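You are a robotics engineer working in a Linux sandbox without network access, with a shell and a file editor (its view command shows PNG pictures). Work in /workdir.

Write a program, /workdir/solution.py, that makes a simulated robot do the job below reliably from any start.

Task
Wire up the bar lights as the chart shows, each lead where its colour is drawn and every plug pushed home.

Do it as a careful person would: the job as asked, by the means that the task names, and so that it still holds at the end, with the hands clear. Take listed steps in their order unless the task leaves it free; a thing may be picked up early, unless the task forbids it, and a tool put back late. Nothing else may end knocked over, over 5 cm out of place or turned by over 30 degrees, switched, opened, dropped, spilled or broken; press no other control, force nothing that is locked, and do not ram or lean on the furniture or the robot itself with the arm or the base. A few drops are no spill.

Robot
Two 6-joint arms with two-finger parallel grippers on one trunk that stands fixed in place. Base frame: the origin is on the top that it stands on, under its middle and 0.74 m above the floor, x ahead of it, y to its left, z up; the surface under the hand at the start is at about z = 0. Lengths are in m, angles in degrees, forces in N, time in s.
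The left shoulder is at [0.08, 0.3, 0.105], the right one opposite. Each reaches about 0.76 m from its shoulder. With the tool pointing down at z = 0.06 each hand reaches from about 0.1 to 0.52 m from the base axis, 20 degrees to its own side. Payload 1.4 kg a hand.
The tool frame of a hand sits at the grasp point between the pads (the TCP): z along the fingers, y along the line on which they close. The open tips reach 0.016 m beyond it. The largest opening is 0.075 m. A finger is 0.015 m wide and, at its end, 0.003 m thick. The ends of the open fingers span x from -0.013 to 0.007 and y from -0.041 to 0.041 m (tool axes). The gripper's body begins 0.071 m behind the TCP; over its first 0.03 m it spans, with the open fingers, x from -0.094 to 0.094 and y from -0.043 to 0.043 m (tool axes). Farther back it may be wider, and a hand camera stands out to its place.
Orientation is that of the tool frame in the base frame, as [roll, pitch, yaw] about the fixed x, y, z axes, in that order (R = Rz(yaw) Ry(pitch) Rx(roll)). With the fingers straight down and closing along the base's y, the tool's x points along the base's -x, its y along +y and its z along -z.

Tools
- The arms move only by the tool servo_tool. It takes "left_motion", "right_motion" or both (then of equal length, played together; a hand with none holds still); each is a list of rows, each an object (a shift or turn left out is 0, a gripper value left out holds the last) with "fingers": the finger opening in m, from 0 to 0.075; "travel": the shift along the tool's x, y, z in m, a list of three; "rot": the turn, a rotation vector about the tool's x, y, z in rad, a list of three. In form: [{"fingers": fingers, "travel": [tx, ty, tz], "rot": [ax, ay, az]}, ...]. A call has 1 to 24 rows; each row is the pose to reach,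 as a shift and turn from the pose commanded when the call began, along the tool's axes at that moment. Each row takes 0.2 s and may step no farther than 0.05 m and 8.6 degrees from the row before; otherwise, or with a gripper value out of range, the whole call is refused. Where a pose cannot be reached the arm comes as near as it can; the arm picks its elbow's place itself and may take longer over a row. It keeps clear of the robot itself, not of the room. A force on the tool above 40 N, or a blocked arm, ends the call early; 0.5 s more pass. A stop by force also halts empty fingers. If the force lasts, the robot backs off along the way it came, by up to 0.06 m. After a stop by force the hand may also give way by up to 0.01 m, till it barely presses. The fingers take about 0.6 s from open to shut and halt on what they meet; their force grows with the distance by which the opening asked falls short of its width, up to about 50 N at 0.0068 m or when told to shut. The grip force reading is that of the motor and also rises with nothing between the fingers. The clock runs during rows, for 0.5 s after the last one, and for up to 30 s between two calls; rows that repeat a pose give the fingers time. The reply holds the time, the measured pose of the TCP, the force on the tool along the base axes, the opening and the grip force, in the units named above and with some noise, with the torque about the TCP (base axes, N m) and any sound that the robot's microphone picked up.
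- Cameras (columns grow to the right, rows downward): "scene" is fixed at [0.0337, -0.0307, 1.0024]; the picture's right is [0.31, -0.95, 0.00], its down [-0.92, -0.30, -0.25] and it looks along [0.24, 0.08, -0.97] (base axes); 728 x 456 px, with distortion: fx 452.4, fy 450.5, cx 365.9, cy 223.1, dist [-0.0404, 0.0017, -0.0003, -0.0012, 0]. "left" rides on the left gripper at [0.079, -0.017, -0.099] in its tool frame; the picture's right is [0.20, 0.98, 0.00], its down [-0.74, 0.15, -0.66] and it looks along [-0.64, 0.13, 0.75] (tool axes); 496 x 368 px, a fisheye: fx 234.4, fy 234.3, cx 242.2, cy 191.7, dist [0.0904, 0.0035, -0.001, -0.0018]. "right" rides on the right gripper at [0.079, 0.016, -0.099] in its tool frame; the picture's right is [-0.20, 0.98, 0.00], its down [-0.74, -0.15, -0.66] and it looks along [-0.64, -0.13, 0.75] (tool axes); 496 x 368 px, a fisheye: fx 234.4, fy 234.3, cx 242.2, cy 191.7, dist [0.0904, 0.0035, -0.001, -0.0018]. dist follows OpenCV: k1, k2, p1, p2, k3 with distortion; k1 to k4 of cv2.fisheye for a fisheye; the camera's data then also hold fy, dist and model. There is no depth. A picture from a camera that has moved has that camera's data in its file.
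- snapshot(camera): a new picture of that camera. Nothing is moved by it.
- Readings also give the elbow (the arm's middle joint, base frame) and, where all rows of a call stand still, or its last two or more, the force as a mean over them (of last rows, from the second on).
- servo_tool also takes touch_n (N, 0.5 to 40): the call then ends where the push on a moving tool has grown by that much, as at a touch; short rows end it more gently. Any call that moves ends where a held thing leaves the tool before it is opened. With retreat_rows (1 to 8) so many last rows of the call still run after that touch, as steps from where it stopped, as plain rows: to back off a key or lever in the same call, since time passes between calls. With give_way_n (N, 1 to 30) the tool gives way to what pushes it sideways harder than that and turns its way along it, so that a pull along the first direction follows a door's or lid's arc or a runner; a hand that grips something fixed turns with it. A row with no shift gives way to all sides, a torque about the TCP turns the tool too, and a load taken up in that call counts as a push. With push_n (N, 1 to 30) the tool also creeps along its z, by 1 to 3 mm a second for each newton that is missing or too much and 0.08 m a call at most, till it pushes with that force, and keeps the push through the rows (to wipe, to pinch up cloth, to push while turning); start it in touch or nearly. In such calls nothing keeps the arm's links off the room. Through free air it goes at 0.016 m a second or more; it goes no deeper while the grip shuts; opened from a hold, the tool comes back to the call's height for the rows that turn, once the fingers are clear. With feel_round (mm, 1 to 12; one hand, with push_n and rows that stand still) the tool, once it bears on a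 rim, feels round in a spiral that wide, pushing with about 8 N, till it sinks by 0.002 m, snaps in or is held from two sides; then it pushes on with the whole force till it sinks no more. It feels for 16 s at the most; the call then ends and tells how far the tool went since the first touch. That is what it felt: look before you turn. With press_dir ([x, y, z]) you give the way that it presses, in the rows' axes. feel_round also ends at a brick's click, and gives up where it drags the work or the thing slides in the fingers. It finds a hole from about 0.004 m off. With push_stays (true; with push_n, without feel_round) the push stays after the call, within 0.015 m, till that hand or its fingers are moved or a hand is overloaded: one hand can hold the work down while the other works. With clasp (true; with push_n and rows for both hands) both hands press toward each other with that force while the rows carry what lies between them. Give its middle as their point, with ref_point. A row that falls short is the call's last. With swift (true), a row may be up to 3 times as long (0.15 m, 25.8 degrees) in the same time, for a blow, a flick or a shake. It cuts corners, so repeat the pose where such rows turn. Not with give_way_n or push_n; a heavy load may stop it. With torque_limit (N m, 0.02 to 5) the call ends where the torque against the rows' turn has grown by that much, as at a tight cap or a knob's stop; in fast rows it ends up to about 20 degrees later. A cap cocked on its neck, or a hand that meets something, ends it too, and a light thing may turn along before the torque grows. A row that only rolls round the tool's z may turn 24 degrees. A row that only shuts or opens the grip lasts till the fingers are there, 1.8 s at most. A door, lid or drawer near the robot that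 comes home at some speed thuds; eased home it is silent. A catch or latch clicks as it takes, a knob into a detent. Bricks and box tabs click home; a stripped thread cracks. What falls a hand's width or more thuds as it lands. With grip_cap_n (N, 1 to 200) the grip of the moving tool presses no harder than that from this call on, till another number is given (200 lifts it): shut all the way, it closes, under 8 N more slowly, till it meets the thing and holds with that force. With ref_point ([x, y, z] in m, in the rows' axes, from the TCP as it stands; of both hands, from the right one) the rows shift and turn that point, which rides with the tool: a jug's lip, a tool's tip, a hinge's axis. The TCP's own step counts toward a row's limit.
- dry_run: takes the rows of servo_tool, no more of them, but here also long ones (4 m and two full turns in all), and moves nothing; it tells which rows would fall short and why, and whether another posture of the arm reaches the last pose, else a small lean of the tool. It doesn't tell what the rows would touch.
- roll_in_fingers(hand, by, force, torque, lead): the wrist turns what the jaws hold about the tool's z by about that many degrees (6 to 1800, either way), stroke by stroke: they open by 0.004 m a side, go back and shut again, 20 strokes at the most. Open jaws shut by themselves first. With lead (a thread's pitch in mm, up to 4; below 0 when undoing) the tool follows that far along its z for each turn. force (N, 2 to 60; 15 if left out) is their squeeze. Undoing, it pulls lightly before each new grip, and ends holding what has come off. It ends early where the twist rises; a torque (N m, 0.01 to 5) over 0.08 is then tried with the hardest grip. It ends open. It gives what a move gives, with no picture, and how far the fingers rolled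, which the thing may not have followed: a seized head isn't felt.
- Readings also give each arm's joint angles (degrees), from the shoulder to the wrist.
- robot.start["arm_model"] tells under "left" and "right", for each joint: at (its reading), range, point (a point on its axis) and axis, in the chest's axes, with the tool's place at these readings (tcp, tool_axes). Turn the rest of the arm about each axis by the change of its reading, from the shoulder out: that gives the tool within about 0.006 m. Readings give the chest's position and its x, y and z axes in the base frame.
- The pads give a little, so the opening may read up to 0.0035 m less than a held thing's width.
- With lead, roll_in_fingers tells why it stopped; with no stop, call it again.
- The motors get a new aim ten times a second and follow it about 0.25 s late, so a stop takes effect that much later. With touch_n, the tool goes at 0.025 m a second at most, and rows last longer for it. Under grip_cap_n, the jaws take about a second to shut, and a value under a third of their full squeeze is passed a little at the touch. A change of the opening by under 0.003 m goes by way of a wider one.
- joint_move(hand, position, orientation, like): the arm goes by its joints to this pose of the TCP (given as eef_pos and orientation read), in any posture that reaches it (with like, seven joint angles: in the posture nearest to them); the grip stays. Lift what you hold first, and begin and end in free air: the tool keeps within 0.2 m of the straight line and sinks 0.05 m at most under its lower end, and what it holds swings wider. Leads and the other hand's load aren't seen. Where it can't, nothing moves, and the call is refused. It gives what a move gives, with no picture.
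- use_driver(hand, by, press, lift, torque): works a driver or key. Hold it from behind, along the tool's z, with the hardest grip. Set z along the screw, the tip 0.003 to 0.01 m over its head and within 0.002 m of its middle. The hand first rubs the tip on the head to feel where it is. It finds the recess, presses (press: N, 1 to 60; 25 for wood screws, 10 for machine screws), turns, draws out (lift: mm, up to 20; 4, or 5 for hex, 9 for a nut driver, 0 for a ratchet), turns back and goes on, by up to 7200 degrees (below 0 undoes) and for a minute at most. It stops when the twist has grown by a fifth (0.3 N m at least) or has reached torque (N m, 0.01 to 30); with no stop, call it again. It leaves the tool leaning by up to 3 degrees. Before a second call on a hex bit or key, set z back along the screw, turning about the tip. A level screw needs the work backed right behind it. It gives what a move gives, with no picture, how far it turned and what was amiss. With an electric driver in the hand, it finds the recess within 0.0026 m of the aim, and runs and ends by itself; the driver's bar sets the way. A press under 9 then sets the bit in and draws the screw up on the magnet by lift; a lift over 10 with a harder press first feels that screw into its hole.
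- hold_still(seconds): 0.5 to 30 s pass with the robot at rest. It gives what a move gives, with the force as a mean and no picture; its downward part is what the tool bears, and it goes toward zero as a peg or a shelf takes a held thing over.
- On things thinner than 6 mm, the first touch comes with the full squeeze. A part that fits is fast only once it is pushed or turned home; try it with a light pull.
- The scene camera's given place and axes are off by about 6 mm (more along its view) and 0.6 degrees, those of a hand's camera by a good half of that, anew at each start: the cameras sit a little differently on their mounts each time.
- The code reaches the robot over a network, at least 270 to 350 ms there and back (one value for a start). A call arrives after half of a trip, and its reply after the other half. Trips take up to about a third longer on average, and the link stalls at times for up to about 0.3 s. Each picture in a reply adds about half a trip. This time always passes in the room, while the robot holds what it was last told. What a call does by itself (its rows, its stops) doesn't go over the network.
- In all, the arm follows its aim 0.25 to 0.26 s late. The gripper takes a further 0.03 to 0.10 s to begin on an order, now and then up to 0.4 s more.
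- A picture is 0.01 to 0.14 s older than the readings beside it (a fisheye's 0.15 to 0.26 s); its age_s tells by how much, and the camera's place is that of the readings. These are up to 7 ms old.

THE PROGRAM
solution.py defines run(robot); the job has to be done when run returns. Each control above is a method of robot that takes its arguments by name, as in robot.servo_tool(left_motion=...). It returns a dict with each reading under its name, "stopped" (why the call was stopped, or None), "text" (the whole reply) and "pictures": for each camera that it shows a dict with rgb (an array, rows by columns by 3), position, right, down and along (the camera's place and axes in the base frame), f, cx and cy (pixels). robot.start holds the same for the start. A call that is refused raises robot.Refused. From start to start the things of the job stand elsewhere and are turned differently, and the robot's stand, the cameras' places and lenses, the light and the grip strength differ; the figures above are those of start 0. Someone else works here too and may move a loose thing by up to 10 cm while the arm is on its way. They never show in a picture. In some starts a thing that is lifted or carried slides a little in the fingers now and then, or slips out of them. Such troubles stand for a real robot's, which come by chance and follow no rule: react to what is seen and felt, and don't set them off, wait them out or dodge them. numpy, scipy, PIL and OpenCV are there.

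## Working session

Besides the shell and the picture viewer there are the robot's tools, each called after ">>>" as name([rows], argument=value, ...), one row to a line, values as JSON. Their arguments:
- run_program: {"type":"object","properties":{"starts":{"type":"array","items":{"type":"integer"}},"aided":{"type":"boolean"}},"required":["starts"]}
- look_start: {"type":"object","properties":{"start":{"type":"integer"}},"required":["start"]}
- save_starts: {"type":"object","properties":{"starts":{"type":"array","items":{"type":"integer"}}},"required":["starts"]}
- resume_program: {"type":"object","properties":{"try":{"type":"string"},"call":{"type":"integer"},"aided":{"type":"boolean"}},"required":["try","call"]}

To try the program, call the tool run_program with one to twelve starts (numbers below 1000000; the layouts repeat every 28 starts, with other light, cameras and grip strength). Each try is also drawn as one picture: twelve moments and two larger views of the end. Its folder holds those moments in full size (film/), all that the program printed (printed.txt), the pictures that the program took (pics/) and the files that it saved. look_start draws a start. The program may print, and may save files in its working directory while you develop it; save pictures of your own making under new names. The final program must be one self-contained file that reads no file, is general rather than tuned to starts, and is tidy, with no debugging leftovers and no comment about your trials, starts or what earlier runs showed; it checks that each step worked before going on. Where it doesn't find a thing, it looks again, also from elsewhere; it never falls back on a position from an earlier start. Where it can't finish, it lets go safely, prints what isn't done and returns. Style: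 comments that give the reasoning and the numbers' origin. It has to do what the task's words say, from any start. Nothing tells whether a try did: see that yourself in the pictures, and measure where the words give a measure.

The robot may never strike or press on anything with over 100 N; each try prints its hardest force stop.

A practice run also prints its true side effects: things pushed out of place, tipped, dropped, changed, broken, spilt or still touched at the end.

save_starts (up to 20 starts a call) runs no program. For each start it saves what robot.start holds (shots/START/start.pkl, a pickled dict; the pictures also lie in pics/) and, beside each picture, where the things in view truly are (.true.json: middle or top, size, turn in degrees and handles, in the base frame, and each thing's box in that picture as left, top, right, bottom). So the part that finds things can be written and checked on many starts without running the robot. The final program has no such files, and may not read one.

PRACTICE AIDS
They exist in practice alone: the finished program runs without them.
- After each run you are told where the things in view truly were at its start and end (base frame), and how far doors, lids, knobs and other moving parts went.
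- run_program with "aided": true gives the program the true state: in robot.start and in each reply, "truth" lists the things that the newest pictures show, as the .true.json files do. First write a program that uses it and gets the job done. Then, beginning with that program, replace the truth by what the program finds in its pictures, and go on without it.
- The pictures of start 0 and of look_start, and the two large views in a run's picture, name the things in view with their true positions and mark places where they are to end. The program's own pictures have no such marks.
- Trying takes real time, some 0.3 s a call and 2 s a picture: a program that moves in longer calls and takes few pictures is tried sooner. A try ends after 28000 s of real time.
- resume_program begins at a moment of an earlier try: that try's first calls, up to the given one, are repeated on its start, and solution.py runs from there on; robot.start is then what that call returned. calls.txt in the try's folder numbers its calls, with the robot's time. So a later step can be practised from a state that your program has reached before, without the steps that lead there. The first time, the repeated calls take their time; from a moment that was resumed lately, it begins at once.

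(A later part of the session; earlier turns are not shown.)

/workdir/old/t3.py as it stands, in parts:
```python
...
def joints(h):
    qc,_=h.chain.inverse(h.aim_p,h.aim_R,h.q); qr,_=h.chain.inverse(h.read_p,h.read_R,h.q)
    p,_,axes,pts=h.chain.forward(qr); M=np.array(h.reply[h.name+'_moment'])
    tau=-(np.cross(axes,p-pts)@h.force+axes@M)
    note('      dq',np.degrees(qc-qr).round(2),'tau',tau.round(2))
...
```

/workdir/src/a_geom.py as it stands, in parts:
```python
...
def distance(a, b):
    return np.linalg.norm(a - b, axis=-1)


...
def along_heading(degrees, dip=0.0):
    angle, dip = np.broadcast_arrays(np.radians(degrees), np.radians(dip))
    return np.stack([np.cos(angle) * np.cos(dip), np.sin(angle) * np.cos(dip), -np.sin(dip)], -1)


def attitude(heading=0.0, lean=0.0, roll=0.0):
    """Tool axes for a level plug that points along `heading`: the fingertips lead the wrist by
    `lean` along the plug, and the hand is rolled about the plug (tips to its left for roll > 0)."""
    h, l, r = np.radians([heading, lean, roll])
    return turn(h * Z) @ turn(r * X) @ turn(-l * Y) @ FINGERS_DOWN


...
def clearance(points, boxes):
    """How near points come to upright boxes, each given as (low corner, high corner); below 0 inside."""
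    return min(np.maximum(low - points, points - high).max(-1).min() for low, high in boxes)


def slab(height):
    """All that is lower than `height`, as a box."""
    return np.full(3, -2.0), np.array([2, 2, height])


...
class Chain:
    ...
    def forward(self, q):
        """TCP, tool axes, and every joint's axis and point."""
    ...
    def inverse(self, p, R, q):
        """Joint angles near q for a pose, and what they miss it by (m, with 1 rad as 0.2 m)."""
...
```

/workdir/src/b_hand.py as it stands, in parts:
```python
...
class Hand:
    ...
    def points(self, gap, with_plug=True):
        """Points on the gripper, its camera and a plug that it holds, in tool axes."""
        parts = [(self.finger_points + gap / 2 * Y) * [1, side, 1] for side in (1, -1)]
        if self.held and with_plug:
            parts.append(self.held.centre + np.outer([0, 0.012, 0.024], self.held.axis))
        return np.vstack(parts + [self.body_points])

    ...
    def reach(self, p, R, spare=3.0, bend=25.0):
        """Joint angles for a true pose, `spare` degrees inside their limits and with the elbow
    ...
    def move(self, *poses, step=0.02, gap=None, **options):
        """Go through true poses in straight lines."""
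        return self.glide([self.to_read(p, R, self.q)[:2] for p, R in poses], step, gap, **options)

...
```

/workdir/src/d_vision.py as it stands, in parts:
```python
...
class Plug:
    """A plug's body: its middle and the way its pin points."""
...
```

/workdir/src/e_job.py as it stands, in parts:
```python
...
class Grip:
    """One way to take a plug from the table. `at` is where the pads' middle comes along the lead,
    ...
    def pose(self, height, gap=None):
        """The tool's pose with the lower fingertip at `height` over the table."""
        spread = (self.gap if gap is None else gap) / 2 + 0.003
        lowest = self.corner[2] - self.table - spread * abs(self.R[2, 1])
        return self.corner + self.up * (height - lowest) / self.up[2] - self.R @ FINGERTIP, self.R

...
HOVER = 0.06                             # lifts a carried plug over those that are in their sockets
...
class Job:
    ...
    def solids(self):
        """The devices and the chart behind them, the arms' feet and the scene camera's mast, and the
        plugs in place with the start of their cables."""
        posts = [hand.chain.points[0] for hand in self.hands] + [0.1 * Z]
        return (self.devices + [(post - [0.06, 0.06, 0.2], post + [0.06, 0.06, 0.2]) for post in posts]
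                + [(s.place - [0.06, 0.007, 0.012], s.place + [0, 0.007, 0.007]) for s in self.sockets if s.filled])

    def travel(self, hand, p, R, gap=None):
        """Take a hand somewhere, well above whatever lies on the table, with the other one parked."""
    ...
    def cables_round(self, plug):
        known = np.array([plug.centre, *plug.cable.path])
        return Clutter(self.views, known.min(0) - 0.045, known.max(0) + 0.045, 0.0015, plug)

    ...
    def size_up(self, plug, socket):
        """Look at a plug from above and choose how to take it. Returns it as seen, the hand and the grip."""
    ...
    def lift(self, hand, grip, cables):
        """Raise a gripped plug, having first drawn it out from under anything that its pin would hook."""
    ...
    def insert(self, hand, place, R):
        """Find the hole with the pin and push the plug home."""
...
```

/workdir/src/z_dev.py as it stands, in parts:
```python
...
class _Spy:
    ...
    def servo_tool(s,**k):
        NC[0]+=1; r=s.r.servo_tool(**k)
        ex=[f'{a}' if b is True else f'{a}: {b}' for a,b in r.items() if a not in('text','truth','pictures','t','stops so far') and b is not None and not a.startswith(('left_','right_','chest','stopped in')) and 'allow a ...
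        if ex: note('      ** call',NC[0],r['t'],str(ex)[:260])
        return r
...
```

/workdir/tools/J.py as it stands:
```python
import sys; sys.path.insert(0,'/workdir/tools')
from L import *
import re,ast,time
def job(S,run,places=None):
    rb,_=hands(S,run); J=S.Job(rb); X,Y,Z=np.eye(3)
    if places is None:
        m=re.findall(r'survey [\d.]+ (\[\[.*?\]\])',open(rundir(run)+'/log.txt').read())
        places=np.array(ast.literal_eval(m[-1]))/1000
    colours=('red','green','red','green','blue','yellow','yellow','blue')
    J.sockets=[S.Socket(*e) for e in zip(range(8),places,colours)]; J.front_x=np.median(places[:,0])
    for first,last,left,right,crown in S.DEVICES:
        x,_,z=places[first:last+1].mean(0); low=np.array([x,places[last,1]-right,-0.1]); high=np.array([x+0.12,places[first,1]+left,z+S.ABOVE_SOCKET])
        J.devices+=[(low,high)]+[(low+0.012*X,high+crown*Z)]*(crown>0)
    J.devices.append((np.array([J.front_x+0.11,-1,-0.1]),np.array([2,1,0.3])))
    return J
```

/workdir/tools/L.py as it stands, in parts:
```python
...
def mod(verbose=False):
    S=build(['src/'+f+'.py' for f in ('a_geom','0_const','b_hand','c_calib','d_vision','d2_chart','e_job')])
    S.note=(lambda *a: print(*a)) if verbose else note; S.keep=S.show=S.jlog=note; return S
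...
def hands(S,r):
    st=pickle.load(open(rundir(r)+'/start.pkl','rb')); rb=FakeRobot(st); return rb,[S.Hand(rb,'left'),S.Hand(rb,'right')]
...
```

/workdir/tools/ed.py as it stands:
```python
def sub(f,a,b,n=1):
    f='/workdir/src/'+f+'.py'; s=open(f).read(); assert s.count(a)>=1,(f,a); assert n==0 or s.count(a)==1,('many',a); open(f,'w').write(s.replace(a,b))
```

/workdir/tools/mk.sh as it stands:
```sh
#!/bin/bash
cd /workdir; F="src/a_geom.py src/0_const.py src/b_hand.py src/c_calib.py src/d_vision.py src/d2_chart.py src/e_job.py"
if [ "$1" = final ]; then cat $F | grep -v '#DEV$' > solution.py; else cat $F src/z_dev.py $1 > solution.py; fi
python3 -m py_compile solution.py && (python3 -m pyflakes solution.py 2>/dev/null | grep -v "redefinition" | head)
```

```bash
cd /workdir; grep -n "class Chain" -A45 src/a_geom.py; cat > /tmp/t2.py <<'EOF'
import sys; sys.path.insert(0,'/workdir/tools')
from L import *
import re
S=mod()
def seg(P,a,b):
    t=np.clip((P-a)@(b-a)/((b-a)@(b-a)),0,1); return np.linalg.norm(P-a-t[:,None]*(b-a),axis=1).min()
rows=[]
for run in sorted(glob.glob('/workdir/runs/0[12][679]_*')+glob.glob('/workdir/runs/020_*')):
    try: rb,H=hands(S,run.split('/')[-1])
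    except Exception as e: continue
    txt=open(run+'/log.txt').read(); bad={int(m) for m in re.findall(r"call (\d+) .*robot's body",txt)}
    f=open(run+'/joints.pkl','rb')
    while True:
        try: d=pickle.load(f)
        except Exception: break
        h=H[d['hand']=='right']; p,R,ax,pts=h.chain.forward(d['q']); P=p+h.points(0.05)@R.T
        rows.append((run[-12:],d['call'],d['call'] in bad,seg(P,pts[0]-[0,0,.06],pts[0]+[0,0,0.05]),seg(P,pts[1],pts[2]),seg(P,np.array([0,0,0]),np.array([0,0,.5])),p.round(3),np.degrees(d['q']).round()))
print(H[0].chain.points)
print('bad'); 
seen=set()
for r in rows:
    if r[2] and r[0] not in seen or r[2] and len([x for x in seen])<0: seen.add(r[0]); print(r)
for k in (3,4,5):
    print('lowest',k)
    for r in sorted([r for r in rows if not r[2]],key=lambda r:r[k])[:6]: print(r)
EOF
python3 /tmp/t2.py 2>&1 | sed 's/np.float64//g' | cut -c1-220
```

```text
127:class Chain:
128-    """Forward and inverse kinematics of one arm, from robot.start['arm_model']."""
129-
130-    JOINTS = [0, 1, 3, 4, 5, 6]          # the model's third entry is no joint on these arms
131-
132-    def __init__(self, model, chest):
133-        self.rest = np.radians(model['at'])[self.JOINTS]
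134-        self.low, self.high = np.radians(model['range'])[self.JOINTS].T
135-        self.points = np.array(model['point'])[self.JOINTS] + chest
136-        self.axes = unit(np.array(model['axis'])[self.JOINTS])
137-        self.tcp = np.array(model['tcp']) + chest
138-        self.tool = nearest_rotation(np.array(model['tool_axes']).T)
139-
140-    def forward(self, q):
141-        """TCP, tool axes, and every joint's axis and point."""
142-        R, t = np.eye(3), np.zeros(3)
143-        axes, points = np.empty((6, 3)), np.empty((6, 3))
144-        for i in range(6):
145-            axes[i], points[i] = R @ self.axes[i], R @ self.points[i] + t
146-            R = R @ turn(self.axes[i] * (q[i] - self.rest[i]))
147-            t = points[i] - R @ self.points[i]
148-        return R @ self.tcp + t, R @ self.tool, axes, points
149-
150-    def inverse(self, p, R, q):
151-        """Joint angles near q for a pose, and what they miss it by (m, with 1 rad as 0.2 m)."""
152-        for _ in range(30):
153-            at, axes_at, axes, points = self.forward(q)
154-            miss = np.r_[p - at, 0.2 * cv2.Rodrigues(R @ axes_at.T)[0].ravel()]
155-            if np.linalg.norm(miss) < 5e-5:
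156-                break
157-            J = np.vstack([np.cross(axes, at - points).T, 0.2 * axes.T])
158-            step = J.T @ np.linalg.solve(J @ J.T + 1e-4 * np.eye(6), miss)
159-            q = np.clip(q + step * min(1.0, 0.4 / np.abs(step).max()), self.low, self.high)
160-        return q, float(np.linalg.norm(miss))
161-
[[0.06   0.3002 0.0641]
 [0.08   0.3001 0.105 ]
 [0.1949 0.2994 0.3427]
 [0.4471 0.2978 0.3486]
 [0.4848 0.2976 0.2737]
 [0.4445 0.2978 0.2394]]
bad
('s/016_start4', 192, True, (0.04995151864826963), (0.035262445019580944), (0.30043350765412447), array([ 0.231, -0.268,  0.084]), array([  9., -32., 137.,  56.,  83., -23.]))
('/019_start11', 367, True, (0.22101864660050313), (0.17730296091856373), (0.003819729106574661), array([ 0.046, -0.036,  0.107]), array([ 94.,   7., 101.,  54.,  97.,  12.]))
('s/019_start6', 291, True, (0.2718789156127573), (0.21584201052315335), (0.002097167299225085), array([ 0.108, -0.007,  0.177]), array([ 87.,  -0.,  93.,  72., 113.,  65.]))
('020_start115', 234, True, (0.04404602838319158), (0.02741766564825809), (0.2513207232158549), array([0.18 , 0.233, 0.107]), array([ 15., -36., 133.,  68.,  76.,  -5.]))
lowest 3
('020_start115', 237, False, (0.043881355747801366), (0.02749638002455048), (0.2516016418893656), array([0.18 , 0.233, 0.107]), array([ 15., -36., 133.,  68.,  76.,  -6.]))
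('s/016_start4', 197, False, (0.048561036616249914), (0.03527556490414399), (0.2988348456708824), array([ 0.229, -0.268,  0.088]), array([  9., -32., 136.,  57.,  82., -22.]))
('s/016_start4', 196, False, (0.049437052212946676), (0.034715496283934846), (0.2998622447150006), array([ 0.231, -0.268,  0.084]), array([  9., -32., 137.,  56.,  82., -22.]))
('020_start113', 132, False, (0.062315754115201544), (0.04589769537316563), (0.18021953161037935), array([ 0.189, -0.142,  0.073]), array([ 41., -35., 144.,  43.,  71., -30.]))
('020_start113', 131, False, (0.06459019357298464), (0.06406852062735467), (0.1812625847481981), array([ 0.191, -0.14 ,  0.017]), array([ 41., -31., 155.,  27.,  70., -30.]))
('020_start115', 226, False, (0.06621068245998736), (0.050368127309042034), (0.2423124073163708), array([0.204, 0.237, 0.034]), array([  5., -46., 156.,  49.,  59., -67.]))
lowest 4
('020_start115', 237, False, (0.043881355747801366), (0.02749638002455048), (0.2516016418893656), array([0.18 , 0.233, 0.107]), array([ 15., -36., 133.,  68.,  76.,  -6.]))
('s/016_start4', 196, False, (0.049437052212946676), (0.034715496283934846), (0.2998622447150006), array([ 0.231, -0.268,  0.084]), array([  9., -32., 137.,  56.,  82., -22.]))
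('s/016_start4', 197, False, (0.048561036616249914), (0.03527556490414399), (0.2988348456708824), array([ 0.229, -0.268,  0.088]), array([  9., -32., 136.,  57.,  82., -22.]))
('020_start113', 132, False, (0.062315754115201544), (0.04589769537316563), (0.18021953161037935), array([ 0.189, -0.142,  0.073]), array([ 41., -35., 144.,  43.,  71., -30.]))
('020_start115', 226, False, (0.06621068245998736), (0.050368127309042034), (0.2423124073163708), array([0.204, 0.237, 0.034]), array([  5., -46., 156.,  49.,  59., -67.]))
('s/016_start1', 302, False, (0.06669875441980548), (0.05098430443371295), (0.16795118965945685), array([ 0.181, -0.135,  0.075]), array([ 44., -34., 143.,  44.,  70., -32.]))
lowest 5
('s/019_start6', 294, False, (0.2718728014131607), (0.21589014152290442), (0.0022817117529019995), array([ 0.107, -0.007,  0.177]), array([ 87.,  -0.,  93.,  72., 113.,  65.]))
('s/019_start6', 300, False, (0.2722888523641186), (0.21608239545593985), (0.0026573427835478126), array([ 0.107, -0.008,  0.177]), array([ 87.,  -0.,  93.,  72., 113.,  65.]))
('/019_start11', 370, False, (0.22101864660050322), (0.17730296091856382), (0.00328993102496212), array([ 0.046, -0.036,  0.107]), array([ 94.,   7., 101.,  54.,  97.,  12.]))
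('/019_start11', 388, False, (0.22101864660050322), (0.17730296091856382), (0.00328993102496212), array([ 0.046, -0.036,  0.107]), array([ 94.,   7., 101.,  54.,  97.,  12.]))
('/019_start11', 394, False, (0.22101864660050322), (0.17730296091856382), (0.00328993102496212), array([ 0.046, -0.036,  0.107]), array([ 94.,   7., 101.,  54.,  97.,  12.]))
('/019_start11', 400, False, (0.22101864660050322), (0.17730296091856382), (0.00328993102496212), array([ 0.046, -0.036,  0.107]), array([ 94.,   7., 101.,  54.,  97.,  12.]))
```

```bash
cd /workdir; cat > /tmp/e2.py <<'EOF'
from ed import sub
sub('b_hand', '''        """Joint angles for a true pose, `spare` degrees inside their limits and with the elbow
        still bent by `bend` degrees; or None."""''', '''        """Joint angles for a true pose, `spare` degrees inside their limits, with the elbow still
        bent by `bend` degrees and the hand clear of its own upper arm; or None."""''')
sub('b_hand', '''        return q if miss < 0.001 and room.min() > spare and np.degrees(q[2]) > bend else None
''', '''        if miss > 0.001 or room.min() <= spare or np.degrees(q[2]) <= bend:
            return None
        at, axes, _, pivots = self.chain.forward(q)
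        apart = distance((at + self.body_points @ axes.T)[:, None], np.linspace(pivots[1], pivots[2], 14))
        return q if apart.min() > UPPER_ARM else None
''')
sub('0_const', '''WIDE = 0.075 ''', '''UPPER_ARM = 0.045                        # its radius, and the room that the robot keeps round it
WIDE = 0.075 ''')
sub('e_job', '''        above, hand, grip = self.size_up(plug, socket)
        plug = above
        for last in (False, True):
            p, R = grip.pose(HOVER)
            self.travel(hand, p, R, grip.gap + 0.016)
''', '''        above, hand, grip = self.size_up(plug, socket)
        plug = above
        for last in (False, True):
            p, R = grip.pose(HOVER)
            with self.risking(plug, grip):
                self.travel(hand, p, R, grip.gap + 0.016)
''')
sub('e_job', '''        grip, cables = Grip(plug, *grip.style), self.cables_round(plug)
        self.failed.append((plug.centre, grip.style))            # struck out again once the grip has worked
        hand.move(''', '''        with self.risking(plug, grip):
            return hand, self.take_hold(hand, Grip(plug, *grip.style), plug, above)

    @contextlib.contextmanager
    def risking(self, plug, grip):
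        """Note a grip as failed unless the enclosed step goes through."""
        self.failed.append((plug.centre, grip.style))
        yield
        self.failed.pop()

    def take_hold(self, hand, grip, plug, above):
        """Come down on a plug, grip it and lift it. Returns it as it lay."""
        cables = self.cables_round(plug)
        hand.move(''')
sub('e_job', '''        self.lift(hand, grip, cables)
        self.failed.pop()
        return hand, grip.plug
''', '''        self.lift(hand, grip, cables)
        return grip.plug
''')
EOF
PYTHONPATH=tools python3 /tmp/e2.py; grep -n "def pick_up" -A62 src/e_job.py; sed -n 1,126p src/a_geom.py
```

```text
383:    def pick_up(self, plug, socket):
384-        """Take a loose plug, judging it and the grip afresh as the hand comes nearer.
385-        Returns the hand that holds it, and the plug as it lay."""
386-        above, hand, grip = self.size_up(plug, socket)
387-        plug = above
388-        for last in (False, True):
389-            p, R = grip.pose(HOVER)
390-            with self.risking(plug, grip):
391-                self.travel(hand, p, R, grip.gap + 0.016)
392-            plug = seen_closer(self.look(hand), plug, above) or plug     # a cable in the air may hide it
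393-            if last:
394-                break
395-            grip = self.choose_grip(plug, socket, [hand], grip)[2] or grip
396-            if distance(grip.pose(HOVER)[0], p) < 0.02 and angle_between(grip.R, R) < 14:
397-                break
398-        with self.risking(plug, grip):
399-            return hand, self.take_hold(hand, Grip(plug, *grip.style), plug, above)
400-
401-    @contextlib.contextmanager
402-    def risking(self, plug, grip):
403-        """Note a grip as failed unless the enclosed step goes through."""
404-        self.failed.append((plug.centre, grip.style))
405-        yield
406-        self.failed.pop()
407-
408-    def take_hold(self, hand, grip, plug, above):
409-        """Come down on a plug, grip it and lift it. Returns it as it lay."""
410-        cables = self.cables_round(plug)
411-        hand.move(grip.pose(0.045), grip.pose(0.016), gap=grip.gap)
412-        show(hand, 'low') #DEV
413-        lag = grip.pose(0.016)[0] - hand.pose[0]
414-        if not grip.by_cable:
415-            low = hand.look()
416-            keep(low, 'low') #DEV
417-            grip = Grip(seen_closer(low, plug, above) or plug, *grip.style)
418-            if is_gone(low, grip.plug):
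419-                raise Setback('the plug has moved')
420-        self.forget(plug)
421-        self.moves += 1
422-        self.close_on(hand, grip, lag)
423-
424-        # The plug lies on the table, and so does the lower fingertip unless a cable is under it.
425-        p, R = hand.pose
426-        table = np.clip((p + R @ FINGERTIP)[2] - 0.0095 * abs(R[2, 1]), grip.table - 0.003, grip.table + 0.002)
427-        centre = grip.plug.centre + (table - grip.plug.floor) * Z
428-        hand.held = Plug(plug.colour, R.T @ (centre - p) * [1, 0, 1], unit(R.T @ grip.plug.axis * [1, 0, 1]))
429-        hand.held_gap = hand.gap
430-        note('   hold', (hand.held.centre - plain_hold('red').centre) @ attitude(0, LEAN).T * 1000, np.degrees(np.arctan2(hand.held.axis[2], -hand.held.axis[0])), 'table', table * 1000, 'gap', hand.gap * 1000) #DEV
431-        self.lift(hand, grip, cables)
432-        return grip.plug
433-
434-    def close_on(self, hand, grip, lag):
435-        """Set the fingertips lightly on the table, so that the pads reach below the plug's middle,
436-        and shut them. `lag` is how far the hand trails its aim."""
437-        p, R = grip.pose(0.0)
438-        hand.press([(p + lag, R, 0 * Z), (p + lag, R, -2 * Z)], grip.corner, 0.007)
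439-        show(hand, 'down') #DEV
440-        note('   tip', (hand.pose[0] + hand.pose[1] @ FINGERTIP) * 1000, 'off', (hand.pose[0] - p) * 1000) #DEV
441-        if (hand.pose[0] - p)[2] > 0.007:
442-            raise Setback('the fingers landed on something')
443-        # The pads give, so a body of 13 mm reads as 11 to 12, and a cable of 4 mm as 1 to 4.
444-        width, least, most = (0.004, 0.0008, 0.0055) if grip.by_cable else (0.013, 0.009, 0.0135)
445-        if grip.style[2]:                                        # rolled, the lower finger rises as it shuts
import collections
import contextlib
import itertools
import re

import cv2
import numpy as np
from scipy import ndimage
from scipy.spatial.transform import Rotation

# ------------------------------------------------------------------ geometry

X, Y, Z = np.eye(3)
FINGERS_DOWN = np.diag([-1.0, 1.0, -1.0])


def unit(v):
    return v / np.linalg.norm(v, axis=-1, keepdims=True)


def distance(a, b):
    return np.linalg.norm(a - b, axis=-1)


def turn(vector):
    """Rotation matrix of a rotation vector."""
    return cv2.Rodrigues(np.asarray(vector, float))[0]


def turn_of(matrix):
    return Rotation.from_matrix(matrix).as_rotvec()


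def angle_between(first, second):
    """Degrees between two rotation matrices."""
    return np.degrees(np.linalg.norm(turn_of(first.T @ second)))


def nearest_rotation(matrix):
    u, _, v = np.linalg.svd(matrix)
    return u @ v


def wrap(degrees):
    return (degrees + 180.0) % 360.0 - 180.0


def heading_of(v):
    return float(np.degrees(np.arctan2(v[1], v[0])))


def along_heading(degrees, dip=0.0):
    angle, dip = np.broadcast_arrays(np.radians(degrees), np.radians(dip))
    return np.stack([np.cos(angle) * np.cos(dip), np.sin(angle) * np.cos(dip), -np.sin(dip)], -1)


def attitude(heading=0.0, lean=0.0, roll=0.0):
    """Tool axes for a level plug that points along `heading`: the fingertips lead the wrist by
    `lean` along the plug, and the hand is rolled about the plug (tips to its left for roll > 0)."""
    h, l, r = np.radians([heading, lean, roll])
    return turn(h * Z) @ turn(r * X) @ turn(-l * Y) @ FINGERS_DOWN


def skin(corners, spacing):
    """Points about `spacing` apart on the lines between a solid's corners."""
    points = np.concatenate([np.linspace(a, b, int(np.linalg.norm(a - b) / spacing) + 2)
                             for i, a in enumerate(corners) for b in corners[:i]])
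    return points[np.unique(np.round(points / spacing), axis=0, return_index=True)[1]]


def clearance(points, boxes):
    """How near points come to upright boxes, each given as (low corner, high corner); below 0 inside."""
    return min(np.maximum(low - points, points - high).max(-1).min() for low, high in boxes)


def slab(height):
    """All that is lower than `height`, as a box."""
    return np.full(3, -2.0), np.array([2, 2, height])


class View:
    """One picture, with the camera's lens model and its best known pose."""

    def __init__(self, picture):
        self.rgb = picture['rgb']
        self.focal = np.array([picture['f'], picture.get('fy', picture['f'])])
        self.centre = np.array([picture['cx'], picture['cy']])
        self.dist = np.asarray(picture['dist'], float)
        self.fisheye = picture['model'] == 'fisheye'
        self.p = np.asarray(picture['position'], float)
        self.R = nearest_rotation(np.array([picture[k] for k in ('right', 'down', 'along')]).T)

    def pixels(self, points):
        x, y, z = np.moveaxis((np.asarray(points) - self.p) @ self.R, -1, 0)
        k = self.dist
        if self.fisheye:
            r = np.hypot(x, y) + 1e-12
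            t = np.minimum(np.arctan2(r, z), 1.5)
            gain = t * (1 + t**2 * (k[0] + t**2 * (k[1] + t**2 * (k[2] + t**2 * k[3])))) / r
            u, v = gain * x, gain * y
        else:
            a, b = x / np.maximum(z, 1e-3), y / np.maximum(z, 1e-3)
            r2 = np.minimum(a * a + b * b, 4.0)
            gain = 1 + r2 * (k[0] + r2 * (k[1] + r2 * k[4]))
            u = a * gain + 2 * k[2] * a * b + k[3] * (r2 + 2 * a * a)
            v = b * gain + 2 * k[3] * a * b + k[2] * (r2 + 2 * b * b)
        return np.stack([u, v], -1) * self.focal + self.centre

    def bearings(self, pixels):
        """Unit directions of pixels in the camera's own axes."""
        flat = ((np.asarray(pixels, float) - self.centre) / self.focal).reshape(-1, 1, 2)
        undistort = cv2.fisheye.undistortPoints if self.fisheye else cv2.undistortPoints
        flat = undistort(flat, np.eye(3), self.dist).reshape(-1, 2)
        return unit(np.c_[flat, np.ones(len(flat))])

    def on_plane(self, pixels, axis, value):
        """Where the pixels' rays meet the plane on which coordinate `axis` equals `value`."""
        rays = self.bearings(pixels) @ self.R.T
        return self.p + rays * ((value - self.p[axis]) / rays[:, axis])[:, None]

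    def sample(self, image, points):
        """The image's values at a 2-D array of points in space; 0 outside the picture."""
        at = self.pixels(points).astype(np.float32)
        return cv2.remap(image, at[..., 0], at[..., 1], cv2.INTER_LINEAR)
```

```bash
cd /workdir; tools/mk.sh; cat > /tmp/t3.py <<'EOF'
import sys; sys.path.insert(0,'/workdir/tools')
from J import *
S=mod(); J=job(S,'020_start115'); h=J.hands[0]
for x,y,hd in ((0.21,0.216,-80),(0.25,0.2,-80),(0.3,0.2,-80),(0.18,0.09,-100)):
    pl=S.Plug('green',np.array([x,y,0.0065]),S.along_heading(hd))
    for lean in (35,20,6):
        g=S.Grip(pl,-0.005,lean,0,0,0.03); t=time.time()
        print(x,y,lean,[h.reach(*g.pose(k)) is not None for k in (0,0.06)],round(time.time()-t,4))
print(len(h.body_points))
for hand in J.hands:
  for P in S.SURVEY+S.SEARCH+(S.PARKED,):
    x,y,z,hd,l,r=P; print(hand.reach(np.array([x,y*hand.side,z]),S.attitude(hd*hand.side,l,r*hand.side),0,0) is not None,end=' ')
  print()
EOF
python3 /tmp/t3.py
```

```text
0.21 0.216 35 [True, True] 0.0159
0.21 0.216 20 [True, True] 0.0126
0.21 0.216 6 [True, True] 0.0163
0.25 0.2 35 [True, True] 0.016
0.25 0.2 20 [True, True] 0.013
0.25 0.2 6 [True, True] 0.0098
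0.3 0.2 35 [True, True] 0.0102
0.3 0.2 20 [True, True] 0.0098
0.3 0.2 6 [True, True] 0.007
0.18 0.09 35 [True, True] 0.0073
0.18 0.09 20 [True, True] 0.0063
0.18 0.09 6 [True, True] 0.0065
268
True True True True True True True True True True True True True True True True True True 
True True True True True True True True True True True True True True True True True True 
```

```bash
cd /workdir; cat > /tmp/e3.py <<'EOF'
from ed import sub
sub('b_hand', '''        if miss > 0.001 or room.min() <= spare or np.degrees(q[2]) <= bend:
            return None
        at, axes, _, pivots = self.chain.forward(q)
        apart = distance((at + self.body_points @ axes.T)[:, None], np.linspace(pivots[1], pivots[2], 14))
        return q if apart.min() > UPPER_ARM else None
''', '''        fits = miss < 0.001 and room.min() > spare and np.degrees(q[2]) > bend
        return q if fits and self.off_own_arm(q) > 0.012 else None

    def off_own_arm(self, q):
        """How far the gripper and its camera stay from the upper arm."""
        at, axes, _, pivots = self.chain.forward(q)
        upper_arm = np.linspace(pivots[1], pivots[2], 14)
        return distance((at + self.body_points @ axes.T)[:, None], upper_arm).min() - ARM_RADIUS
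''')
sub('0_const', '''UPPER_ARM = 0.045                        # its radius, and the room that the robot keeps round it
''', '''ARM_RADIUS = 0.033                       # of the upper arm
''')
sub('b_hand', '''        for arch in np.radians([0, 4, 8, 13, 20]):               # made by raising the shoulder
            path = self.q + (goal - self.q) * share - arch * np.sin(np.pi * share) ** 0.7 * np.eye(6)[1]
''', '''        # Raising the shoulder makes an arch; opening the elbow as the shoulder leans makes a bow outward.
        for arch, bow in np.radians([[0, 0], [4, 0], [8, 0], [13, 0], [20, 0], [0, 15], [6, 28]]):
            detour = np.array([0, bow - arch, -bow, 0, 0, 0])
            path = self.q + (goal - self.q) * share + detour * np.sin(np.pi * share) ** 0.7
''')
sub('b_hand', '''                room.append(clearance((at + points @ axes.T) @ turn_by.T + shift, boxes))
''', '''                room.append(min(clearance((at + points @ axes.T) @ turn_by.T + shift, boxes), self.off_own_arm(q)))
''')
sub('b_hand', '''arching over `boxes` where needed''', '''keeping off `boxes` and off the arm itself''')
EOF
PYTHONPATH=tools python3 /tmp/e3.py; cat > /tmp/t4.py <<'EOF'
import sys; sys.path.insert(0,'/workdir/tools')
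from J import *
S=mod(); J=job(S,'020_start115'); h=J.hands[0]
f=open('/workdir/runs/020_start115/joints.pkl','rb')
while True:
    d=pickle.load(f)
    if d['call']==232: break
h.q=d['q']; h.aim_p,h.aim_R=d['read']; h.aim_known=True; print(np.degrees(h.q))
def glide(aims,step,gap):
    q=h.q
    for p,R in aims:
        q,_=h.chain.inverse(p,R,q); print(p.round(3),np.degrees(q).round(),round(h.off_own_arm(q),3))
h.glide=glide
pl=S.Plug('green',np.array([0.21,0.216,0.0065]),S.along_heading(-80)); g=S.Grip(pl,-0.005,35,0,0,0.03)
t=time.time(); h.travel(*g.pose(0.06),J.solids()+[S.slab(0.04)],0.046); print(time.time()-t)
EOF
python3 /tmp/t4.py
```

```text
[ 21.6 -26.5 124.5  72.1  94.1  59.6]
[0.238 0.202 0.142] [ 21. -20. 117.  72.  92.  52.] 0.122
[0.254 0.197 0.151] [ 20. -17. 113.  71.  90.  44.] 0.133
[0.266 0.195 0.156] [ 19. -14. 110.  71.  87.  37.] 0.125
[0.277 0.194 0.16 ] [ 18. -12. 107.  70.  85.  29.] 0.115
[0.285 0.195 0.162] [ 17. -10. 105.  69.  83.  21.] 0.106
[0.292 0.197 0.163] [ 16.  -9. 104.  69.  81.  14.] 0.099
[0.297 0.199 0.162] [ 15.  -8. 104.  68.  79.   6.] 0.095
[0.299 0.203 0.161] [ 14.  -8. 104.  68.  76.  -2.] 0.094
[0.3   0.206 0.159] [ 13.  -8. 105.  67.  74.  -9.] 0.09
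[0.299 0.21  0.155] [ 12.  -9. 107.  67.  72. -17.] 0.086
[0.294 0.215 0.15 ] [ 11. -11. 109.  66.  70. -26.] 0.084
[0.287 0.219 0.144] [ 10. -13. 113.  66.  67. -35.] 0.083
[0.277 0.223 0.135] [  9. -16. 117.  65.  65. -43.] 0.08
[0.263 0.226 0.124] [  7. -20. 122.  64.  62. -52.] 0.075
[0.245 0.228 0.109] [  6. -25. 128.  64.  59. -61.] 0.068
[0.217 0.23  0.085] [  5. -32. 138.  63.  57. -70.] 0.051
[0.208 0.23  0.077] [  5. -34. 141.  63.  56. -72.] 0.044
0.6904735565185547
```

```bash
cd /workdir; tools/mk.sh; sed -i "s/a not in('text','truth','pictures','t','stops so far')/a not in('text','truth','pictures','t','stops so far','head pan, tilt')/" src/z_dev.py; tools/mk.sh
```

```text
(no output)
```

>>> run_program(starts=[125,126,127,128,129,130], aided=true)

```text
start 125: the program ran to its end; ended at 520 s after 320 calls; force stops 0; side effects: none; picture: runs/021_start125/film.png
truly, at the start (base frame, m): red lead middle [0.36, -0.241, 0.002]; red plug middle [0.325, -0.092, 0.007], turned 15.0 degrees; red plug middle [0.371, -0.088, 0.007], turned 172.0 degrees; green lead middle [0.219, 0.172, 0.003]; green plug middle [0.166, 0.026, 0.006], turned -13.0 degrees; green plug middle [0.211, 0.015, 0.006], turned -9.0 degrees; yellow lead middle [0.266, 0.261, 0.003]; yellow plug middle [0.327, 0.12, 0.007], turned -156.0 degrees; yellow plug middle [0.366, 0.143, 0.007], turned 52.0 degrees; blue lead middle [0.207, -0.086, 0.002]; blue plug middle [0.275, 0.052, 0.007], turned 136.0 degrees; blue plug middle [0.313, 0.026, 0.007], turned -27.0 degrees; wiring chart middle [0.671, 0.052, 0.133], turned -89.0 degrees
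truly, at the end (base frame, m): red lead middle [0.312, 0.195, 0.016]; red plug middle [0.435, 0.34, 0.039], turned -79.0 degrees; red plug middle [0.435, 0.108, 0.039], turned 68.0 degrees; green lead middle [0.327, 0.162, 0.017]; green plug middle [0.438, 0.225, 0.04], turned -100.0 degrees; green plug middle [0.438, 0.056, 0.04], turned 103.0 degrees; yellow lead middle [0.361, -0.019, 0.023]; yellow plug middle [0.435, -0.174, 0.039], turned 102.0 degrees; yellow plug middle [0.435, -0.048, 0.039], turned 124.0 degrees; blue lead middle [0.308, -0.149, 0.013]; blue plug middle [0.436, 0.004, 0.039], turned 78.0 degrees; blue plug middle [0.436, -0.3, 0.04], turned -84.0 degrees; rinser star middle [0.28, -0.86, 0.008], turned -78.0 degrees

start 126: the program ran to its end; ended at 582 s after 348 calls; force stops 0; side effects: none; picture: runs/021_start126/film.png
truly, at the start (base frame, m): red lead middle [0.396, -0.268, 0.002]; red plug middle [0.363, -0.126, 0.007], turned 172.0 degrees; red plug middle [0.406, -0.111, 0.007], turned 82.0 degrees; green lead middle [0.198, 0.179, 0.002]; green plug middle [0.196, 0.023, 0.007], turned 175.0 degrees; green plug middle [0.242, 0.029, 0.007], turned 12.0 degrees; yellow lead middle [0.338, 0.161, 0.002]; yellow plug middle [0.342, 0.007, 0.007], turned -175.0 degrees; yellow plug middle [0.387, 0.015, 0.007], turned 47.0 degrees; blue lead middle [0.191, -0.319, 0.002]; blue plug middle [0.2, -0.166, 0.007], turned 160.0 degrees; blue plug middle [0.245, -0.175, 0.007], turned -5.0 degrees; wiring chart middle [0.669, -0.065, 0.133], turned -89.0 degrees
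truly, at the end (base frame, m): red lead middle [0.348, 0.154, 0.018]; red plug middle [0.435, 0.24, 0.039], turned 46.0 degrees; red plug middle [0.435, 0.009, 0.04], turned 83.0 degrees; green lead middle [0.298, 0.004, 0.016]; green plug middle [0.438, -0.044, 0.04], turned 108.0 degrees; green plug middle [0.437, 0.125, 0.04], turned -134.0 degrees; yellow lead middle [0.312, -0.153, 0.027]; yellow plug middle [0.436, -0.148, 0.04], turned -93.0 degrees; yellow plug middle [0.436, -0.275, 0.04], turned -89.0 degrees; blue lead middle [0.307, -0.248, 0.014]; blue plug middle [0.436, -0.096, 0.04], turned 78.0 degrees; blue plug middle [0.436, -0.4, 0.039], turned -75.0 degrees

start 127: the program ran to its end; ended at 728 s after 420 calls; force stops 0; side effects: none; picture: runs/021_start127/film.png
truly, at the start (base frame, m): red lead middle [0.384, -0.234, 0.002]; red plug middle [0.319, -0.107, 0.007], turned -169.0 degrees; red plug middle [0.356, -0.08, 0.007], turned 108.0 degrees; green lead middle [0.313, 0.154, 0.002]; green plug middle [0.331, 0.0, 0.007], turned 179.0 degrees; green plug middle [0.376, 0.012, 0.007], turned 21.0 degrees; yellow lead middle [0.267, 0.246, 0.003]; yellow plug middle [0.292, 0.098, 0.006], turned -162.0 degrees; yellow plug middle [0.338, 0.106, 0.006], turned -162.0 degrees; blue lead middle [0.269, -0.154, 0.002]; blue plug middle [0.246, -0.008, 0.007], turned 179.0 degrees; blue plug middle [0.291, 0.001, 0.007], turned 31.0 degrees; wiring chart middle [0.683, -0.016, 0.133], turned -90.0 degrees
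truly, at the end (base frame, m): red lead middle [0.313, 0.2, 0.017]; red plug middle [0.435, 0.34, 0.039], turned -61.0 degrees; red plug middle [0.435, 0.108, 0.04], turned 84.0 degrees; green lead middle [0.291, 0.136, 0.014]; green plug middle [0.438, 0.056, 0.04], turned 97.0 degrees; green plug middle [0.438, 0.225, 0.04], turned 94.0 degrees; yellow lead middle [0.366, -0.041, 0.026]; yellow plug middle [0.435, -0.175, 0.039], turned -96.0 degrees; yellow plug middle [0.435, -0.047, 0.039], turned 159.0 degrees; blue lead middle [0.332, -0.15, 0.017]; blue plug middle [0.436, -0.3, 0.04], turned 79.0 degrees; blue plug middle [0.435, 0.004, 0.039], turned -76.0 degrees; rinser star middle [0.28, -0.86, 0.008], turned -78.0 degrees
Trying again: the plug isn't where it was.
Trying again: the plug isn't where it was.
Trying again: the plug isn't where it was.

start 128: the program ran to its end; ended at 815 s after 460 calls; force stops 0; side effects: none; picture: runs/021_start128/film.png
truly, at the start (base frame, m): red lead middle [0.336, -0.109, 0.004]; red plug middle [0.369, 0.041, 0.007], turned -27.0 degrees; red plug middle [0.399, 0.029, 0.006], turned -12.0 degrees; green lead middle [0.318, 0.359, 0.003]; green plug middle [0.308, 0.203, 0.006], turned -176.0 degrees; green plug middle [0.354, 0.207, 0.006], turned -176.0 degrees; yellow lead middle [0.347, 0.29, 0.002]; yellow plug middle [0.335, 0.136, 0.007], turned 178.0 degrees; yellow plug middle [0.381, 0.14, 0.007], turned 23.0 degrees; blue lead middle [0.327, -0.076, 0.003]; blue plug middle [0.245, 0.054, 0.007], turned 30.0 degrees; blue plug middle [0.286, 0.071, 0.007], turned -171.0 degrees; wiring chart middle [0.677, 0.013, 0.133], turned -91.0 degrees
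truly, at the end (base frame, m): red lead middle [0.38, 0.139, 0.032]; red plug middle [0.434, 0.339, 0.04], turned -85.0 degrees; red plug middle [0.435, 0.107, 0.04], turned -82.0 degrees; green lead middle [0.302, 0.095, 0.017]; green plug middle [0.438, 0.056, 0.04], turned 92.0 degrees; green plug middle [0.438, 0.225, 0.04], turned -124.0 degrees; yellow lead middle [0.348, -0.046, 0.024]; yellow plug middle [0.433, -0.175, 0.04], turned 89.0 degrees; yellow plug middle [0.436, -0.048, 0.039], turned -124.0 degrees; blue lead middle [0.375, -0.093, 0.025]; blue plug middle [0.436, -0.3, 0.04], turned 89.0 degrees; blue plug middle [0.435, 0.005, 0.04], turned -92.0 degrees; rinser star middle [0.28, -0.86, 0.008], turned -78.0 degrees
Trying again: the plug isn't where it was.
Trying again: the plug isn't where it was.

start 129: the program ran to its end; ended at 985 s after 453 calls; force stops 25, the hardest at 40 N; side effects: none; picture: runs/021_start129/film.png
truly, at the start (base frame, m): red lead middle [0.309, -0.217, 0.002]; red plug middle [0.349, -0.069, 0.007], turned 133.0 degrees; red plug middle [0.391, -0.087, 0.007], turned -15.0 degrees; green lead middle [0.323, 0.328, 0.002]; green plug middle [0.221, 0.208, 0.007], turned 129.0 degrees; green plug middle [0.262, 0.186, 0.007], turned 146.0 degrees; yellow lead middle [0.363, 0.297, 0.004]; yellow plug middle [0.32, 0.15, 0.006], turned 165.0 degrees; yellow plug middle [0.366, 0.143, 0.006], turned 175.0 degrees; blue lead middle [0.355, -0.287, 0.004]; blue plug middle [0.242, -0.178, 0.007], turned -28.0 degrees; blue plug middle [0.272, -0.164, 0.007], turned -99.0 degrees; wiring chart middle [0.68, 0.084, 0.133], turned -91.0 degrees
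truly, at the end (base frame, m): red lead middle [0.36, 0.139, 0.015]; red plug middle [0.435, 0.339, 0.04], turned -78.0 degrees; red plug middle [0.433, 0.107, 0.04], turned 83.0 degrees; green lead middle [0.317, 0.089, 0.015]; green plug middle [0.438, 0.056, 0.04], turned -92.0 degrees; green plug middle [0.438, 0.225, 0.04], turned 93.0 degrees; yellow lead middle [0.38, -0.094, 0.03]; yellow plug middle [0.435, -0.175, 0.041], turned -75.0 degrees; yellow plug middle [0.435, -0.049, 0.039], turned -94.0 degrees; blue lead middle [0.322, -0.154, 0.023]; blue plug middle [0.435, 0.004, 0.04], turned 89.0 degrees; blue plug middle [0.436, -0.3, 0.039], turned 74.0 degrees; rinser star middle [0.28, -0.86, 0.008], turned -78.0 degrees
Trying again: a plug was pulled out of its socket.
Trying again: the arm was stopped on its way.
Trying again: the arm was stopped on its way.
Trying again: the arm was stopped on its way.
Trying again: the arm was stopped on its way.
Trying again: the arm was stopped on its way.

start 130: the program ran to its end; ended at 654 s after 391 calls; force stops 0; side effects: none; picture: runs/021_start130/film.png
truly, at the start (base frame, m): red lead middle [0.305, -0.171, 0.005]; red plug middle [0.34, -0.017, 0.006], turned 157.0 degrees; red plug middle [0.388, -0.046, 0.006], turned 165.0 degrees; green lead middle [0.271, 0.276, 0.002]; green plug middle [0.191, 0.142, 0.007], turned 145.0 degrees; green plug middle [0.233, 0.125, 0.007], turned -18.0 degrees; yellow lead middle [0.395, 0.224, 0.003]; yellow plug middle [0.334, 0.087, 0.007], turned 157.0 degrees; yellow plug middle [0.378, 0.074, 0.007], turned -6.0 degrees; blue lead middle [0.267, -0.108, 0.003]; blue plug middle [0.185, 0.021, 0.006], turned -154.0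 degrees; blue plug middle [0.225, 0.04, 0.006], turned -162.0 degrees; wiring chart middle [0.674, 0.007, 0.133], turned -92.0 degrees
truly, at the end (base frame, m): red lead middle [0.373, 0.143, 0.05]; red plug middle [0.435, 0.339, 0.039], turned -54.0 degrees; red plug middle [0.434, 0.107, 0.04], turned 94.0 degrees; green lead middle [0.304, 0.1, 0.013]; green plug middle [0.438, 0.056, 0.04], turned 95.0 degrees; green plug middle [0.438, 0.225, 0.04], turned -95.0 degrees; yellow lead middle [0.29, -0.103, 0.014]; yellow plug middle [0.435, -0.175, 0.039], turned 96.0 degrees; yellow plug middle [0.435, -0.048, 0.039], turned -104.0 degrees; blue lead middle [0.376, -0.096, 0.037]; blue plug middle [0.435, 0.004, 0.039], turned 77.0 degrees; blue plug middle [0.435, -0.3, 0.041], turned 106.0 degrees; rinser star middle [0.28, -0.86, 0.008], turned -78.0 degrees
Trying again: the fingers didn't close on the plug alone.
```

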